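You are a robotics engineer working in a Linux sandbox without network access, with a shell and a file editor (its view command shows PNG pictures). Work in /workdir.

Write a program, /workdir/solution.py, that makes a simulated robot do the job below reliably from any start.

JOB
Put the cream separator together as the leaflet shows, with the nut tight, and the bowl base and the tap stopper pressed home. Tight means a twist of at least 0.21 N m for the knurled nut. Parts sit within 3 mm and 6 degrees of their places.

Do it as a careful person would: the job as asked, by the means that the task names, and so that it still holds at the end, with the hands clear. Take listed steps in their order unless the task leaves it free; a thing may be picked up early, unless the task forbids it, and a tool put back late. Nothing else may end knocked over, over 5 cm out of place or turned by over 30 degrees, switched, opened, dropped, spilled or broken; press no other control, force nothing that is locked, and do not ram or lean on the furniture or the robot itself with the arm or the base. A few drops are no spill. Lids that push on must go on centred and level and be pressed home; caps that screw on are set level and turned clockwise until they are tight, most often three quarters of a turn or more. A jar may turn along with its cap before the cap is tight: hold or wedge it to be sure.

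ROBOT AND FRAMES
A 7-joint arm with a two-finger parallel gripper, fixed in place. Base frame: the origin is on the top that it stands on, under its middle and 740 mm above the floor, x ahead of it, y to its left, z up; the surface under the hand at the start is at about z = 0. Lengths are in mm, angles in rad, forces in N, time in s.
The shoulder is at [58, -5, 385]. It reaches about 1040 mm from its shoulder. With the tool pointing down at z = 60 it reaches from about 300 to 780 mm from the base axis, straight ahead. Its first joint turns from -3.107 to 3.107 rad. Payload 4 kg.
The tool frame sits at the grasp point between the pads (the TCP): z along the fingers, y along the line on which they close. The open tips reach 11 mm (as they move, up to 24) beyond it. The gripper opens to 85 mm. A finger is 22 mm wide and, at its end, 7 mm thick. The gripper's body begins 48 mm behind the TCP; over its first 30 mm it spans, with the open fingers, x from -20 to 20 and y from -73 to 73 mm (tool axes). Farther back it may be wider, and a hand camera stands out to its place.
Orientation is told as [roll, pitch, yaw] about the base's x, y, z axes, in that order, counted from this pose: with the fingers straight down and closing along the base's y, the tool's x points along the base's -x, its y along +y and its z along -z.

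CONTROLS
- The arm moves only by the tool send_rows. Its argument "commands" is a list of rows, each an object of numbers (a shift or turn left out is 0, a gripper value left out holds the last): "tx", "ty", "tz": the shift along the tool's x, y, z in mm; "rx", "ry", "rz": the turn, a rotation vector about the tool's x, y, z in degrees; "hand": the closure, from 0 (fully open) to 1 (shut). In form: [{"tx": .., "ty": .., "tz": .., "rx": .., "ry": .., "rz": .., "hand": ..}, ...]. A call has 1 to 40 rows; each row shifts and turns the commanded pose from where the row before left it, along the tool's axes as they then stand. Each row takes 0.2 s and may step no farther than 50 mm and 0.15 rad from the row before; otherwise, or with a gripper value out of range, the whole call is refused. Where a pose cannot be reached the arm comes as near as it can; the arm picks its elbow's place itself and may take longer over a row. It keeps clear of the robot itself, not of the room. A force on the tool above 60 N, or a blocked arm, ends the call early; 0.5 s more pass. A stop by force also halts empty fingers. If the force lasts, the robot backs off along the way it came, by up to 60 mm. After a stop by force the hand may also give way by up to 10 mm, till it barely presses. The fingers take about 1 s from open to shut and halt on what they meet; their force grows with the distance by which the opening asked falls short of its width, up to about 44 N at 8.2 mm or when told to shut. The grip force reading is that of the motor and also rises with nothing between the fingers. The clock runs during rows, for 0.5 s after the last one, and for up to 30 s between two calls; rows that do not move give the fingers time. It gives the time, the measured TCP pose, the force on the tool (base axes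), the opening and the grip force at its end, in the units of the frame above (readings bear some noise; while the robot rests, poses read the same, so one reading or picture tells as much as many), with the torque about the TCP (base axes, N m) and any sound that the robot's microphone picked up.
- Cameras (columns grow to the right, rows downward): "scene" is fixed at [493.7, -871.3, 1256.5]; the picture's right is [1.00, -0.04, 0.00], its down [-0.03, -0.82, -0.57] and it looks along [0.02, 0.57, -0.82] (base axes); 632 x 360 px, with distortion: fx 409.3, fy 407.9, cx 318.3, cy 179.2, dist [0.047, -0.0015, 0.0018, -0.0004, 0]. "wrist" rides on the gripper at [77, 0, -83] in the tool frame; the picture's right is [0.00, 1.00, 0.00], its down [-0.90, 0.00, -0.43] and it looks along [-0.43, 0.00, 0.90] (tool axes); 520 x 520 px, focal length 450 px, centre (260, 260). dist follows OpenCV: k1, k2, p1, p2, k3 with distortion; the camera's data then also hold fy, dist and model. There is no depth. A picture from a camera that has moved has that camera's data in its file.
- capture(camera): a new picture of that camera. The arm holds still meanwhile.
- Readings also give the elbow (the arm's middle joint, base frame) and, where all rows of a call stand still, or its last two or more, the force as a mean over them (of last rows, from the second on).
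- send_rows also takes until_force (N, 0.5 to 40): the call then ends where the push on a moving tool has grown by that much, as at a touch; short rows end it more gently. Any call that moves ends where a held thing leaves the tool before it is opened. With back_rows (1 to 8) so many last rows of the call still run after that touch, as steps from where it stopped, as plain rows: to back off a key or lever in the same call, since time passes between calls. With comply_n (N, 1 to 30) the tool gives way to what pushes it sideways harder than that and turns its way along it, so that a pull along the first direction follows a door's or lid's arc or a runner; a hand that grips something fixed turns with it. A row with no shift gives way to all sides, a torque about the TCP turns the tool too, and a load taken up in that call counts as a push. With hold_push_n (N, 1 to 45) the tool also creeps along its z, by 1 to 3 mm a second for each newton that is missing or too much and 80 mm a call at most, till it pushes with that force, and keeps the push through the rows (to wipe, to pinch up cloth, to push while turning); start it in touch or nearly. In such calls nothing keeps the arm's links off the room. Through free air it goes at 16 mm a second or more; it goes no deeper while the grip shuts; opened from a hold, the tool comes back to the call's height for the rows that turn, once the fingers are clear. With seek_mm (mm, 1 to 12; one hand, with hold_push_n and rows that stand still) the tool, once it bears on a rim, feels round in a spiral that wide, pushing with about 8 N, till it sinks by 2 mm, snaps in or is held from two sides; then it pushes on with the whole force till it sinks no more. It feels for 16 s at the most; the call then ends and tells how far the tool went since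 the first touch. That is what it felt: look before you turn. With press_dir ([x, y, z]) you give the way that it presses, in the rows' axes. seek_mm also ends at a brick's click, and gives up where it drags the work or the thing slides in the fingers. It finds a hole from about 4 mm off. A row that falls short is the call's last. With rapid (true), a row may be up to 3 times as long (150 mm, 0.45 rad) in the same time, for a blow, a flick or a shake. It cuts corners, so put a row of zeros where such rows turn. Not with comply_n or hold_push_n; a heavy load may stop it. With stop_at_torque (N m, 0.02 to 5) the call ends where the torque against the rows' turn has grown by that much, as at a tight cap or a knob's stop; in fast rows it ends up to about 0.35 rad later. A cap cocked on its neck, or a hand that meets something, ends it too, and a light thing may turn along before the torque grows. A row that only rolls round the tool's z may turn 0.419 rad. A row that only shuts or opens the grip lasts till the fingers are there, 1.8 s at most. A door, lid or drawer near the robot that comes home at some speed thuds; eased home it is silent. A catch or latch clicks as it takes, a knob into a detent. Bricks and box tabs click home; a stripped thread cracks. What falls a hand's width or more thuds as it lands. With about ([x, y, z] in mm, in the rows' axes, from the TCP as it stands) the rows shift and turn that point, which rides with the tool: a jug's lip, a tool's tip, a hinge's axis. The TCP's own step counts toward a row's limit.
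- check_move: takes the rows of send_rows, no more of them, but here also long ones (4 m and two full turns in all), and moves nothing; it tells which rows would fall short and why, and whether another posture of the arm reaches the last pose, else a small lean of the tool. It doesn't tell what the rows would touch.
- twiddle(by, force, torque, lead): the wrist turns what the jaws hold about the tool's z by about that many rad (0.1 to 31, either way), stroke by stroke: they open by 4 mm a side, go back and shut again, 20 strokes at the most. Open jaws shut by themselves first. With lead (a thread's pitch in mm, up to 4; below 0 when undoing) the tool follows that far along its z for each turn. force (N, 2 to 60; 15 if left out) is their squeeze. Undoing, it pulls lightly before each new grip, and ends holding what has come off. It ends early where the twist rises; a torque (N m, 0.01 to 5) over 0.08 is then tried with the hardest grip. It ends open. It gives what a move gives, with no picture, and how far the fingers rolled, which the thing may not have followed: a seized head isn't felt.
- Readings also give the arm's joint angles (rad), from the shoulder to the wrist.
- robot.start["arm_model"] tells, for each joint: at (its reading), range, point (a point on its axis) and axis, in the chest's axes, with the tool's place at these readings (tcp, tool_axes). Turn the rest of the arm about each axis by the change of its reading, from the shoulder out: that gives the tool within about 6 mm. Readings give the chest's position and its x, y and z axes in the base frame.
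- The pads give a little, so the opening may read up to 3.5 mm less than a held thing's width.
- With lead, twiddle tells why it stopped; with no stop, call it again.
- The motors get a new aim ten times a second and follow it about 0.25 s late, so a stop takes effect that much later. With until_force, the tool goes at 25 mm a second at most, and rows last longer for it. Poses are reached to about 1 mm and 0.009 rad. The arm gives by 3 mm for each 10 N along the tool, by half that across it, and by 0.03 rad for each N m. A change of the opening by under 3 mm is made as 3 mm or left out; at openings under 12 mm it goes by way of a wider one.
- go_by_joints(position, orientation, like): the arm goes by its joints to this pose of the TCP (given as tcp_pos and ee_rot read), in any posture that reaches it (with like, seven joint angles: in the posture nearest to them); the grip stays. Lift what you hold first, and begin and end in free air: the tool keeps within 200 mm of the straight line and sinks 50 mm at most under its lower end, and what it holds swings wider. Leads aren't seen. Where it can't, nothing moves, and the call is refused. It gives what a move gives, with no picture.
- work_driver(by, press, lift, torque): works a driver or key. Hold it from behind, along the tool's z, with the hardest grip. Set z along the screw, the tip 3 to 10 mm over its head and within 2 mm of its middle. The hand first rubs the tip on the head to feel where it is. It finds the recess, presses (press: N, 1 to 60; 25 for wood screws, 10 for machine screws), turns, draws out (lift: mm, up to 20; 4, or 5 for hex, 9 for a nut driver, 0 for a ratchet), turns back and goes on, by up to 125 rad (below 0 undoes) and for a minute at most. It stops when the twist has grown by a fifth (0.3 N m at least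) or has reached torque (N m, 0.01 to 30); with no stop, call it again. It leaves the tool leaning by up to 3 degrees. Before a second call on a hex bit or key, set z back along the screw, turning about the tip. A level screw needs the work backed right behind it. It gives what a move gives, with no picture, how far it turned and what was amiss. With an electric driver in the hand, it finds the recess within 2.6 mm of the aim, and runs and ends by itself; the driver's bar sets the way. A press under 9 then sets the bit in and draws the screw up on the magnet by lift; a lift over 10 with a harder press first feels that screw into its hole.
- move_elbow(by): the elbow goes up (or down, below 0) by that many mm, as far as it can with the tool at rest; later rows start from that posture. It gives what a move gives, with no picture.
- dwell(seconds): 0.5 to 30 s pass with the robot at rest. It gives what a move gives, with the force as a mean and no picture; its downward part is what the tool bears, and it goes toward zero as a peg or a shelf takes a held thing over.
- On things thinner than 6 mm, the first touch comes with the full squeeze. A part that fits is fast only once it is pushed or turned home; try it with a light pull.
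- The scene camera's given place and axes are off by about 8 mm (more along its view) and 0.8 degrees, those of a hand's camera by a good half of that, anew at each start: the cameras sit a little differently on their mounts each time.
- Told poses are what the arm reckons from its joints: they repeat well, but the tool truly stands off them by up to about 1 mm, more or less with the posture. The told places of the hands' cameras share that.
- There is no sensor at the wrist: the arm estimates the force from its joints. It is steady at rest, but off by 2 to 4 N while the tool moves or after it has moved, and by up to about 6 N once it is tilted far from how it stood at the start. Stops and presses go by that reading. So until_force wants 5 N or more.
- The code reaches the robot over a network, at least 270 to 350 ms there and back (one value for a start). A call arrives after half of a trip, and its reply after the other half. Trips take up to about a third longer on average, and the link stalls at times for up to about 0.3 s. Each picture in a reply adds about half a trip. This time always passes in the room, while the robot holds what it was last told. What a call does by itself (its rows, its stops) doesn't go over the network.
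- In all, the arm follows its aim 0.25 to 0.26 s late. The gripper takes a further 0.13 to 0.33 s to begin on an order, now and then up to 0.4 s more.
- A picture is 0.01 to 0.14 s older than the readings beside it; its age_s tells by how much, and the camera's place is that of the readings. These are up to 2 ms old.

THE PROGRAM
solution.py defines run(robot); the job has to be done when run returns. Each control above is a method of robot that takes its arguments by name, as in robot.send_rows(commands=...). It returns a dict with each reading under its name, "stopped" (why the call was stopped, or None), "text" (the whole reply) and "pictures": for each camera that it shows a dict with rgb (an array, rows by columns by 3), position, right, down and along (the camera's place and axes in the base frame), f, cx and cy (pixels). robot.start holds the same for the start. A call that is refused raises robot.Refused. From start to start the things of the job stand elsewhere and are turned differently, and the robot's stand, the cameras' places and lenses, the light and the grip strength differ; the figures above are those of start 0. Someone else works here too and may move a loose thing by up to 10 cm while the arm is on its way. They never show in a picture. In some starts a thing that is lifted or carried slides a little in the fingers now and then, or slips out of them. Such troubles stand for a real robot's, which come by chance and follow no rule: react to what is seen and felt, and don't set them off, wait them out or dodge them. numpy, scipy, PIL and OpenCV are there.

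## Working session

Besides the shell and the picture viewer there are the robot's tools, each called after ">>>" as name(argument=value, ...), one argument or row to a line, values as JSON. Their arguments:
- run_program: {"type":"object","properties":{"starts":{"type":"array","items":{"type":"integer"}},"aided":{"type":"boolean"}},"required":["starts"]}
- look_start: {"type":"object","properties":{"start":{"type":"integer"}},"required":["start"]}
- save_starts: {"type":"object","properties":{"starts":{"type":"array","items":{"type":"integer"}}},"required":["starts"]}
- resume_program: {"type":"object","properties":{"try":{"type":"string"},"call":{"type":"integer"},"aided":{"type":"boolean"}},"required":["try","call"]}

Start 0 reads:
clock: 0.0
tcp_pos: [450.0, 94.8, 369.9]
ee_rot: [0.0, -0.002, 0.0]
ft_force: [0.0, 0.0, 0.0]
moment: [0.0, 0.0, 0.0]
gripper_width: 85.0
grip_force: 0.2
joint angles: [-0.438, 0.405, -0.951, 1.655, 0.344, 1.258, 2.56]
elbow: [202.9, -75.9, 773.0]
chest position: [0.0, 0.0, 384.8]
chest axes: [[1.0, 0.0004, 0.0], [-0.0004, 1.0, 0.0], [0.0, 0.0, 1.0]]
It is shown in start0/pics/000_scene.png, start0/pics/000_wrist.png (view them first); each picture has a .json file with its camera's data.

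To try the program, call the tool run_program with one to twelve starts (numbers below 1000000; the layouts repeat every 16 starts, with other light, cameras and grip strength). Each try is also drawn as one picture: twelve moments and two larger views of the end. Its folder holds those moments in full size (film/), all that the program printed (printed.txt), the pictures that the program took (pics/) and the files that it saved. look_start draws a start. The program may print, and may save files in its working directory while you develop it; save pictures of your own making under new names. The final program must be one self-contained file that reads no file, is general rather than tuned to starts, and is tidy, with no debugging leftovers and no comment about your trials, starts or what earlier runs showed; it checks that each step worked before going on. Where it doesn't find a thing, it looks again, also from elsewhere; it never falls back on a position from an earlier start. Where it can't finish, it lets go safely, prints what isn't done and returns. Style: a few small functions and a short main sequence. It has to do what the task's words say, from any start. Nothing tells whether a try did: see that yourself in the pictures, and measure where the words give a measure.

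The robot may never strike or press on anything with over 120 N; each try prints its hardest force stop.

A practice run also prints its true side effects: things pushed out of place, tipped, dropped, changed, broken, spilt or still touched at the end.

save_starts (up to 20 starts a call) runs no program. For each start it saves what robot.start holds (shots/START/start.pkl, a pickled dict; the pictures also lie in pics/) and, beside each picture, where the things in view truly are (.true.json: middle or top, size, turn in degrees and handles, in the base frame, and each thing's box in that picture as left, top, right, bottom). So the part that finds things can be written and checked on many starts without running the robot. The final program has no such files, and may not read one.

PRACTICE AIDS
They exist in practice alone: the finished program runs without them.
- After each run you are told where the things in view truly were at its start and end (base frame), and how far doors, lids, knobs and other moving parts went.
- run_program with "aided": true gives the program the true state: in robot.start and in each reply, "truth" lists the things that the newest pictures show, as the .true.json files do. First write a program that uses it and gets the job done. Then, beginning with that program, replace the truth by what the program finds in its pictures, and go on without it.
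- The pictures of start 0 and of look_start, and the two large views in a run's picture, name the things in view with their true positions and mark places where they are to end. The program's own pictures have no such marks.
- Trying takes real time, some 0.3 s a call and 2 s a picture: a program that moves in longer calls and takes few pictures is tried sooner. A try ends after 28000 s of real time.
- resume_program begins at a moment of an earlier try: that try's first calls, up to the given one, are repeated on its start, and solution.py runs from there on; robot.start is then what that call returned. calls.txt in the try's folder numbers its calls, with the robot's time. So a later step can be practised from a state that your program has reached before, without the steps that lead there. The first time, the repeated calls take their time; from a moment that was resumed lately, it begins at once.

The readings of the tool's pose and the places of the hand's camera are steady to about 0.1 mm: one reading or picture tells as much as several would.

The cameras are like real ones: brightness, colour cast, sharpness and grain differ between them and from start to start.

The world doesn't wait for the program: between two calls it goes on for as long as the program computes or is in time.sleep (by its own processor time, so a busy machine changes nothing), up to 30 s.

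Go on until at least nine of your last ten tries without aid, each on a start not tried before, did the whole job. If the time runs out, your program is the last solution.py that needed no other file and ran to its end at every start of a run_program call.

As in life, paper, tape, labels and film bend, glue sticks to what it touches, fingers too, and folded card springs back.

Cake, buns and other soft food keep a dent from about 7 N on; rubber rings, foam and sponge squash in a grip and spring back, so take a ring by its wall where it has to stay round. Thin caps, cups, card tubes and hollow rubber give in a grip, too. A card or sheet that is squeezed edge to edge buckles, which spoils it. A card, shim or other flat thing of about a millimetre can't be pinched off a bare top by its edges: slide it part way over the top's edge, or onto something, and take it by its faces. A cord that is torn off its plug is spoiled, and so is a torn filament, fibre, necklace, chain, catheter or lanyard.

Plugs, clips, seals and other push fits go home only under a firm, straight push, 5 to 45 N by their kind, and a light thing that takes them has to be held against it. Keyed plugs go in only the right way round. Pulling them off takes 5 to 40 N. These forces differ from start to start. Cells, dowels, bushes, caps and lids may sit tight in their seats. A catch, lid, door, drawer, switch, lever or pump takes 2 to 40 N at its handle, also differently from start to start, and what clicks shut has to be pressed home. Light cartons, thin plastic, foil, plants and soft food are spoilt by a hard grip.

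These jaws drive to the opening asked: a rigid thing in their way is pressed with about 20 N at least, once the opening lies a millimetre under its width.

```bash
cd /workdir; ls -laR . | head -50; cat start0/pics/*.json; nproc; free -g; python3 -c "import cv2, scipy, numpy; print(cv2.__version__, scipy.__version__, numpy.__version__)"; pip list 2>/dev/null
```

```text
.:
total 16
drwxr-xr-x  4 agent agent 4096 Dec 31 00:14 .
drwxr-xr-x 22 root  root  4096 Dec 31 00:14 ..
drwxr-xr-x  2 agent agent 4096 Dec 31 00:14 pics
drwxr-xr-x  3 agent agent 4096 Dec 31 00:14 start0

./pics:
total 8
drwxr-xr-x 2 agent agent 4096 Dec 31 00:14 .
drwxr-xr-x 4 agent agent 4096 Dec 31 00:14 ..

./start0:
total 12
drwxr-xr-x 3 agent agent 4096 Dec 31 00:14 .
drwxr-xr-x 4 agent agent 4096 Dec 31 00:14 ..
drwxr-xr-x 2 agent agent 4096 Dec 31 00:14 pics

./start0/pics:
total 716
drwxr-xr-x 2 agent agent   4096 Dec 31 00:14 .
drwxr-xr-x 3 agent agent   4096 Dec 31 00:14 ..
-rw-r--r-- 1 agent agent    275 Jan  1  1970 000_scene.json
-rw-r--r-- 1 agent agent 349796 Jan  1  1970 000_scene.png
-rw-r--r-- 1 agent agent    190 Jan  1  1970 000_wrist.json
-rw-r--r-- 1 agent agent 364308 Jan  1  1970 000_wrist.png
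{"position": [493.7, -871.3, 1256.5], "right": [0.9993, -0.0365, 0.0], "down": [-0.0301, -0.8238, -0.5661], "along": [0.0207, 0.5657, -0.8243], "f": 409.3, "cx": 318.3, "cy": 179.2, "fy": 407.9, "dist": [0.047, -0.0015, 0.0018, -0.0004, 0], "model": "radial", "age_s": 0.092}{"position": [372.6, 94.4, 452.9], "right": [-0.0011, 1.0, 0.002], "down": [0.9019, 0.0001, 0.4321], "along": [0.4321, 0.0022, -0.9019], "f": 449.7, "cx": 260.0, "cy": 260.0, "age_s": 0.104}2
               total        used        free      shared  buff/cache   available
Mem:               3           0           3           0           0           3
Swap:              0           0           0
4.12.0 1.16.1 2.3.5
```

View /workdir/start0/pics/000_scene.png

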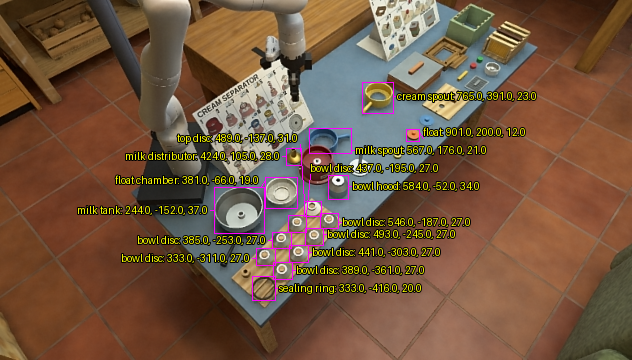

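View /workdir/start0/pics/000_wrist.png

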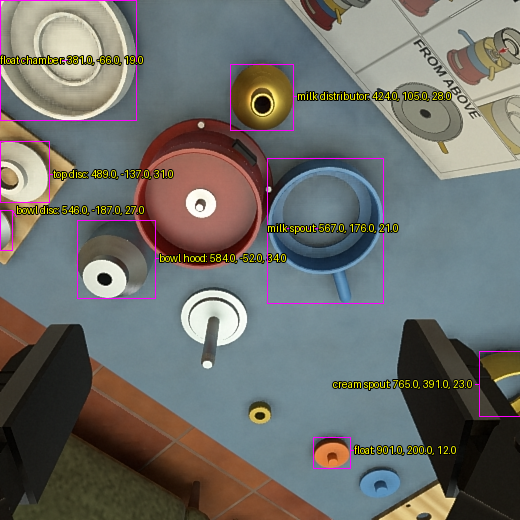

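>>> save_starts(
  starts=[0,1,2,3,4,5,6,7,8,9,10,11,12,13,14,15],
)

```text
shots/0: start.pkl, pics/000_scene.true.json, pics/000_wrist.true.json
shots/1: start.pkl, pics/000_scene.true.json, pics/000_wrist.true.json
shots/2: start.pkl, pics/000_scene.true.json, pics/000_wrist.true.json
shots/3: start.pkl, pics/000_scene.true.json, pics/000_wrist.true.json
shots/4: start.pkl, pics/000_scene.true.json, pics/000_wrist.true.json
shots/5: start.pkl, pics/000_scene.true.json, pics/000_wrist.true.json
shots/6: start.pkl, pics/000_scene.true.json, pics/000_wrist.true.json
shots/7: start.pkl, pics/000_scene.true.json, pics/000_wrist.true.json
shots/8: start.pkl, pics/000_scene.true.json, pics/000_wrist.true.json
shots/9: start.pkl, pics/000_scene.true.json, pics/000_wrist.true.json
shots/10: start.pkl, pics/000_scene.true.json, pics/000_wrist.true.json
shots/11: start.pkl, pics/000_scene.true.json, pics/000_wrist.true.json
shots/12: start.pkl, pics/000_scene.true.json, pics/000_wrist.true.json
shots/13: start.pkl, pics/000_scene.true.json, pics/000_wrist.true.json
shots/14: start.pkl, pics/000_scene.true.json, pics/000_wrist.true.json
shots/15: start.pkl, pics/000_scene.true.json, pics/000_wrist.true.json
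```

>>> look_start(
  start=1,
)

```text
clock: 0.0
tcp_pos: [419.5, -214.8, 291.0]
ee_rot: [0.0, 0.0, 0.002]
ft_force: [0.0, 0.0, 0.0]
moment: [0.0, 0.0, 0.0]
gripper_width: 85.1
grip_force: 0.0
joint angles: [-0.244, 0.394, 0.407, 1.789, -0.182, 0.995, -2.416]
elbow: [216.8, -45.0, 772.1]
chest position: [-0.0, -0.0, 384.9]
chest axes: [[1.0, 0.0004, 0.0], [-0.0004, 1.0, 0.0], [0.0, 0.0, 1.0]]
pictures: runs/002_start1/pics/000_scene.png, runs/002_start1/pics/000_wrist.png
```

```bash
cd /workdir; ls -R shots/0 runs; cat shots/0/pics/000_scene.true.json; echo; cat shots/0/pics/000_wrist.true.json; python3 -c "
import pickle
d=pickle.load(open('shots/0/start.pkl','rb'))
for k,v in d.items():
    if k=='pictures':
        for c,p in v.items(): print(c,{a:(b if a!='rgb' else b.shape) for a,b in p.items()})
    else: print(k,':',v)
"
```

```text
runs:
002_start1

runs/002_start1:
pics

runs/002_start1/pics:
000_scene.json
000_scene.png
000_wrist.json
000_wrist.png

shots/0:
pics
start.pkl

shots/0/pics:
000_scene.json
000_scene.png
000_scene.true.json
000_wrist.json
000_wrist.png
000_wrist.true.json
{"time_s": 0.0, "things": [{"name": "sealing ring", "centre": [333.0, -416.0, 20.0], "size": [74.0, 74.0, 4.0], "yaw": 48.0, "tilt": 0, "foot_top_z": [18.0, 22.0], "box": [252, 276, 275, 300]}, {"name": "milk distributor", "centre": [424.0, 105.0, 28.0], "size": [60.0, 60.0, 55.0], "yaw": 39.0, "tilt": 0, "foot_top_z": [0.0, 55.0], "box": [286, 148, 301, 165]}, {"name": "bowl disc", "centre": [389.0, -361.0, 27.0], "size": [60.0, 60.0, 14.0], "yaw": 48.0, "tilt": 0, "foot_top_z": [20.0, 34.0], "box": [273, 262, 292, 279]}, {"name": "bowl disc", "centre": [441.0, -303.0, 27.0], "size": [60.0, 60.0, 14.0], "yaw": 48.0, "tilt": 0, "foot_top_z": [20.0, 34.0], "box": [289, 245,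 308, 262]}, {"name": "bowl disc", "centre": [493.0, -245.0, 27.0], "size": [60.0, 60.0, 14.0], "yaw": 48.0, "tilt": 0, "foot_top_z": [20.0, 34.0], "box": [305, 228, 323, 245]}, {"name": "bowl disc", "centre": [546.0, -187.0, 27.0], "size": [60.0, 60.0, 14.0], "yaw": 48.0, "tilt": 0, "foot_top_z": [20.0, 34.0], "box": [320, 213, 338, 228]}, {"name": "bowl disc", "centre": [333.0, -311.0, 27.0], "size": [60.0, 60.0, 14.0], "yaw": 48.0, "tilt": 0, "foot_top_z": [20.0, 34.0], "box": [256, 248, 275, 265]}, {"name": "bowl disc", "centre": [385.0, -253.0, 27.0], "size": [60.0, 60.0, 14.0], "yaw": 48.0, "tilt": 0, "foot_top_z": [20.0, 34.0], "box": [272, 232, 291, 248]}, {"name": "bowl disc", "centre": [437.0, -195.0, 27.0], "size": [60.0, 60.0, 14.0], "yaw": 48.0, "tilt": 0, "foot_top_z": [20.0, 34.0], "box": [288, 215, 306, 232]}, {"name": "top disc", "centre": [489.0, -137.0, 31.0], "size": [60.0, 60.0, 22.0], "yaw": 48.0, "tilt": 0, "foot_top_z": [20.0, 42.0], "box": [304, 201, 321, 216]}, {"name": "bowl hood", "centre": [584.0, -52.0, 34.0], "size": [72.0, 72.0, 68.0], "yaw": 51.0, "tilt": 0, "foot_top_z": [0.0, 68.0], "box": [328, 175, 348, 199]}, {"name": "milk spout", "centre": [567.0, 176.0, 21.0], "size": [114.0, 172.0, 41.0], "yaw": -72.0, "tilt": 0, "foot_top_z": [0.0, 42.0], "box": [309, 128, 351, 153]}, {"name": "cream spout", "centre": [765.0, 391.0, 23.0], "size": [114.0, 172.0, 45.0], "yaw": 140.0, "tilt": 0, "foot_top_z": [0.0, 45.0], "box": [362, 82, 393, 113]}, {"name": "float chamber", "centre": [381.0, -66.0, 19.0], "size": [114.0, 114.0, 37.0], "yaw": 47.0, "tilt": 0, "foot_top_z": [0.0, 37.0], "box": [265, 177, 297, 208]}, {"name": "float", "centre": [901.0, 200.0, 12.0], "size": [50.0, 50.0, 23.0], "yaw": 141.0, "tilt": 0, "foot_top_z": [0.0, 23.0], "box":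 [406, 129, 419, 141]}, {"name": "milk tank", "centre": [244.0, -152.0, 37.0], "size": [160.0, 160.0, 73.0], "yaw": 47.0, "tilt": 0, "foot_top_z": [0.0, 73.0], "box": [214, 187, 264, 233]}]}
{"time_s": 0.0, "things": [{"name": "sealing ring", "centre": [333.0, -416.0, 20.0], "size": [74.0, 74.0, 4.0], "yaw": 48.0, "tilt": 0, "foot_top_z": [18.0, 22.0]}, {"name": "milk distributor", "centre": [424.0, 105.0, 28.0], "size": [60.0, 60.0, 55.0], "yaw": 39.0, "tilt": 0, "foot_top_z": [0.0, 55.0], "box": [230, 64, 293, 130]}, {"name": "bowl disc", "centre": [389.0, -361.0, 27.0], "size": [60.0, 60.0, 14.0], "yaw": 48.0, "tilt": 0, "foot_top_z": [20.0, 34.0]}, {"name": "bowl disc", "centre": [441.0, -303.0, 27.0], "size": [60.0, 60.0, 14.0], "yaw": 48.0, "tilt": 0, "foot_top_z": [20.0, 34.0]}, {"name": "bowl disc", "centre": [493.0, -245.0, 27.0], "size": [60.0, 60.0, 14.0], "yaw": 48.0, "tilt": 0, "foot_top_z": [20.0, 34.0]}, {"name": "bowl disc", "centre": [546.0, -187.0, 27.0], "size": [60.0, 60.0, 14.0], "yaw": 48.0, "tilt": 0, "foot_top_z": [20.0, 34.0], "box": [0, 210, 12, 250]}, {"name": "bowl disc", "centre": [333.0, -311.0, 27.0], "size": [60.0, 60.0, 14.0], "yaw": 48.0, "tilt": 0, "foot_top_z": [20.0, 34.0]}, {"name": "bowl disc", "centre": [385.0, -253.0, 27.0], "size": [60.0, 60.0, 14.0], "yaw": 48.0, "tilt": 0, "foot_top_z": [20.0, 34.0]}, {"name": "bowl disc", "centre": [437.0, -195.0, 27.0], "size": [60.0, 60.0, 14.0], "yaw": 48.0, "tilt": 0, "foot_top_z": [20.0, 34.0]}, {"name": "top disc", "centre": [489.0, -137.0, 31.0], "size": [60.0, 60.0, 22.0], "yaw": 48.0, "tilt": 0, "foot_top_z": [20.0, 42.0], "box": [0, 141, 49, 202]}, {"name": "bowl hood", "centre": [584.0, -52.0, 34.0], "size": [72.0, 72.0, 68.0], "yaw": 51.0, "tilt": 0, "foot_top_z": [0.0, 68.0], "box":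 [77, 220, 155, 298]}, {"name": "milk spout", "centre": [567.0, 176.0, 21.0], "size": [114.0, 172.0, 41.0], "yaw": -72.0, "tilt": 0, "foot_top_z": [0.0, 42.0], "box": [267, 158, 383, 303]}, {"name": "cream spout", "centre": [765.0, 391.0, 23.0], "size": [114.0, 172.0, 45.0], "yaw": 140.0, "tilt": 0, "foot_top_z": [0.0, 45.0], "box": [479, 351, 520, 416]}, {"name": "float chamber", "centre": [381.0, -66.0, 19.0], "size": [114.0, 114.0, 37.0], "yaw": 47.0, "tilt": 0, "foot_top_z": [0.0, 37.0], "box": [0, 0, 136, 120]}, {"name": "float", "centre": [901.0, 200.0, 12.0], "size": [50.0, 50.0, 23.0], "yaw": 141.0, "tilt": 0, "foot_top_z": [0.0, 23.0], "box": [313, 437, 350, 468]}, {"name": "milk tank", "centre": [244.0, -152.0, 37.0], "size": [160.0, 160.0, 73.0], "yaw": 47.0, "tilt": 0, "foot_top_z": [0.0, 73.0]}]}stopped : None
text : clock: 0.0
tcp_pos: [450.0, 94.8, 369.9]
ee_rot: [0.0, -0.002, 0.0]
ft_force: [0.0, 0.0, 0.0]
moment: [0.0, 0.0, 0.0]
gripper_width: 85.0
grip_force: 0.2
joint angles: [-0.438, 0.405, -0.951, 1.655, 0.344, 1.258, 2.56]
elbow: [202.9, -75.9, 773.0]
chest position: [0.0, 0.0, 384.8]
chest axes: [[1.0, 0.0004, 0.0], [-0.0004, 1.0, 0.0], [0.0, 0.0, 1.0]]
clock : 0.0
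tcp_pos : [450.0, 94.8, 369.9]
ee_rot : [0.0, -0.002, 0.0]
ft_force : [0.0, 0.0, 0.0]
moment : [0.0, 0.0, 0.0]
gripper_width : 85.0
grip_force : 0.2
joint angles : [-0.438, 0.405, -0.951, 1.655, 0.344, 1.258, 2.56]
elbow : [202.9, -75.9, 773.0]
chest position : [0.0, 0.0, 384.8]
chest axes : [[1.0, 0.0004, 0.0], [-0.0004, 1.0, 0.0], [0.0, 0.0, 1.0]]
scene {'position': array([ 493.7, -871.3, 1256.5]), 'right': array([ 0.9993, -0.0365,  0.    ]), 'down': array([-0.0301, -0.8238, -0.5661]), 'along': array([ 0.0207,  0.5657, -0.8243]), 'f': 409.3, 'cx': 318.3, 'cy': 179.2, 'fy': 407.9, 'dist': array([ 0.047 , -0.0015,  0.0018, -0.0004,  0.    ]), 'model': 'radial', 'age_s': 0.092, 'rgb': (360, 632, 3)}
wrist {'position': array([372.6,  94.4, 452.9]), 'right': array([-0.0011,  1.    ,  0.002 ]), 'down': array([9.019e-01, 1.000e-04, 4.321e-01]), 'along': array([ 0.4321,  0.0022, -0.9019]), 'f': 449.7, 'cx': 260.0, 'cy': 260.0, 'age_s': 0.104, 'rgb': (520, 520, 3)}
arm_model : {'at': [-0.43755, 0.40561, -0.95033, 1.65527, 0.34383, 1.25838, 2.55987], 'range': [[-3.05433, 3.05433], [-2.19911, 2.19911], [-3.05433, 3.05433], [0.03491, 2.53073], [-3.05433, 3.05433], [-2.04204, 2.04204], [-3.05433, 3.05433]], 'point': [[60.0, 0.0, -128.3], [57.7, -4.9, 0.0], [130.2, -45.8, 193.3], [202.7, -75.6, 388.7], [365.7, 38.7, 326.9], [449.9, 94.3, 294.5], [450.0, 94.6, 127.1]], 'axis': [[0.0, 0.0, 1.0], [0.4238, 0.9058, 0.0], [-0.3574, 0.1672, -0.9188], [-0.4308, 0.8434, 0.3211], [-0.7955, -0.5229, 0.3061], [-0.5492, 0.8357, 0.0001], [-0.001, -0.0008, 1.0]], 'slides': [False, False, False, False, False, False, False], 'tcp': [450.1, 94.7, -15.0], 'tool_axes': [[-1.0, 0.0003, -0.001], [0.0003, 1.0, 0.0008], [0.001, 0.0008, -1.0]]}
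```

View /workdir/runs/002_start1/pics/000_scene.png

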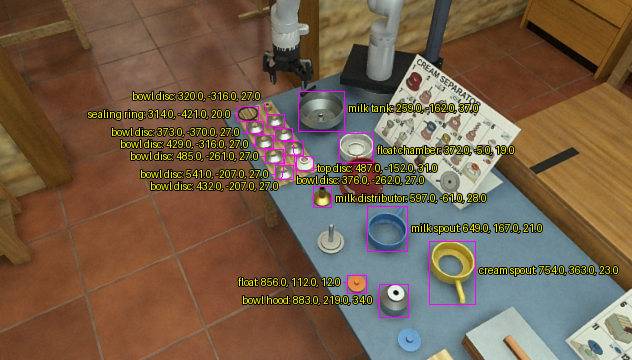

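View /workdir/runs/002_start1/pics/000_wrist.png

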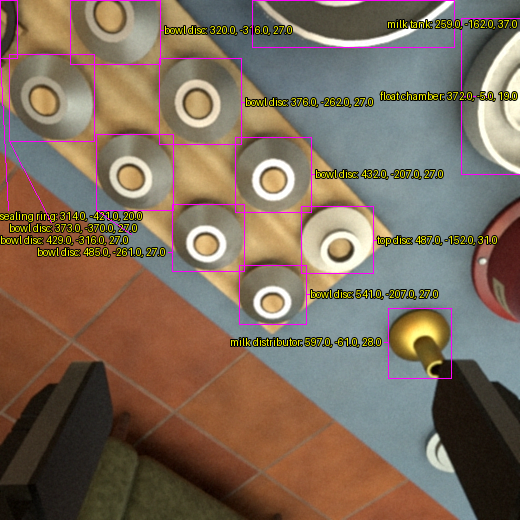

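```bash
cd /workdir; mkdir -p tmp; python3 -c "
import pickle,cv2,numpy as np,json
ims=[];ws=[]
for s in range(16):
    d=pickle.load(open(f'shots/{s}/start.pkl','rb'))
    im=d['pictures']['scene']['rgb'][:,:,::-1].copy(); print(s,im.shape,d['pictures']['scene']['position'],d['pictures']['scene']['f'],d['pictures']['wrist']['f'],d['tcp_pos'],d['ee_rot'],d['chest position'], d['pictures']['wrist'].get('dist'))
    im=cv2.resize(im,(632,360));cv2.putText(im,str(s),(5,25),0,1,(0,255,255),2);ims.append(im)
    w=d['pictures']['wrist']['rgb'][:,:,::-1].copy();cv2.putText(w,str(s),(5,25),0,1,(0,255,255),2);ws.append(w)
for k in range(2):
    cv2.imwrite(f'tmp/sc{k}.png',np.vstack([np.hstack(ims[k*8+i*2:k*8+i*2+2]) for i in range(4)]))
cv2.imwrite('tmp/wr.png',np.vstack([np.hstack(ws[i*4:i*4+4]) for i in range(4)]))
"
```

```text
0 (360, 632, 3) [ 493.7 -871.3 1256.5] 409.3 449.7 [450.0, 94.8, 369.9] [0.0, -0.002, 0.0] [0.0, 0.0, 384.8] None
1 (360, 632, 3) [1474.1  190.7 1219.4] 477.7 449.7 [419.5, -214.8, 291.0] [0.0, 0.0, 0.002] [-0.0, -0.0, 384.9] None
2 (360, 632, 3) [ 808.7 1032.9  922.4] 374.0 449.7 [492.3, 253.2, 310.5] [0.0, 0.0, 0.0] [0.1, -0.0, 384.9] None
3 (360, 632, 3) [ 217.3 -687.8  850.9] 336.1 449.7 [469.9, 12.2, 375.5] [0.0, -0.002, 0.0] [-0.0, -0.0, 384.8] None
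4 (360, 632, 3) [1196.8  -32.3  905. ] 393.5 449.7 [472.3, -293.6, 314.0] [0.0, 0.002, 0.0] [-0.1, 0.0, 384.8] None
5 (360, 632, 3) [1069.   196.8  960.4] 300.1 449.7 [329.8, -309.3, 272.2] [0.0, 0.0, 0.002] [0.1, -0.1, 384.9] None
6 (360, 632, 3) [1234.8    4.6  971. ] 377.4 449.7 [415.5, -272.9, 305.7] [0.0, -0.002, 0.0] [0.1, 0.0, 384.7] None
7 (360, 632, 3) [1174.8  169.5  906. ] 364.1 449.7 [333.5, -392.0, 277.9] [0.0, 0.0, 0.002] [-0.2, 0.0, 384.8] None
8 (360, 632, 3) [1255.5  -85.9  995.4] 462.7 449.7 [452.3, 300.9, 361.5] [0.0, 0.0, 0.002] [-0.1, -0.1, 384.8] None
9 (360, 632, 3) [ 562.7 -728.6  940.4] 334.1 449.7 [291.9, -355.8, 372.1] [-0.002, 0.0, 0.0] [-0.2, 0.1, 384.7] None
10 (360, 632, 3) [1156.   -21.  1019.9] 378.0 449.7 [502.4, 143.5, 369.2] [0.0, 0.0, 0.0] [0.0, -0.0, 384.7] None
11 (360, 632, 3) [1379.3  232.5 1196.4] 464.1 449.7 [311.5, -279.0, 295.4] [0.0, 0.0, 0.0] [-0.0, 0.1, 384.8] None
12 (360, 632, 3) [ 291.6 -652.3  925.9] 293.1 449.7 [444.5, 312.4, 352.4] [0.0, 0.0, 0.002] [0.1, 0.1, 384.7] None
13 (360, 632, 3) [  519.2 -1128.    997.4] 477.7 449.7 [528.6, -125.0, 272.1] [0.0, 0.0, 0.002] [-0.1, 0.1, 384.8] None
14 (360, 632, 3) [1109.6  227.4  963.4] 308.2 449.7 [292.3, -458.1, 317.9] [-0.002, 0.0, 0.0] [-0.1, 0.1, 384.8] None
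15 (360, 632, 3) [ 536.9 -867.   741.6] 400.0 449.7 [543.3, 23.4, 284.0] [0.002, -0.003, 0.003] [0.0, -0.1, 384.8] None
```

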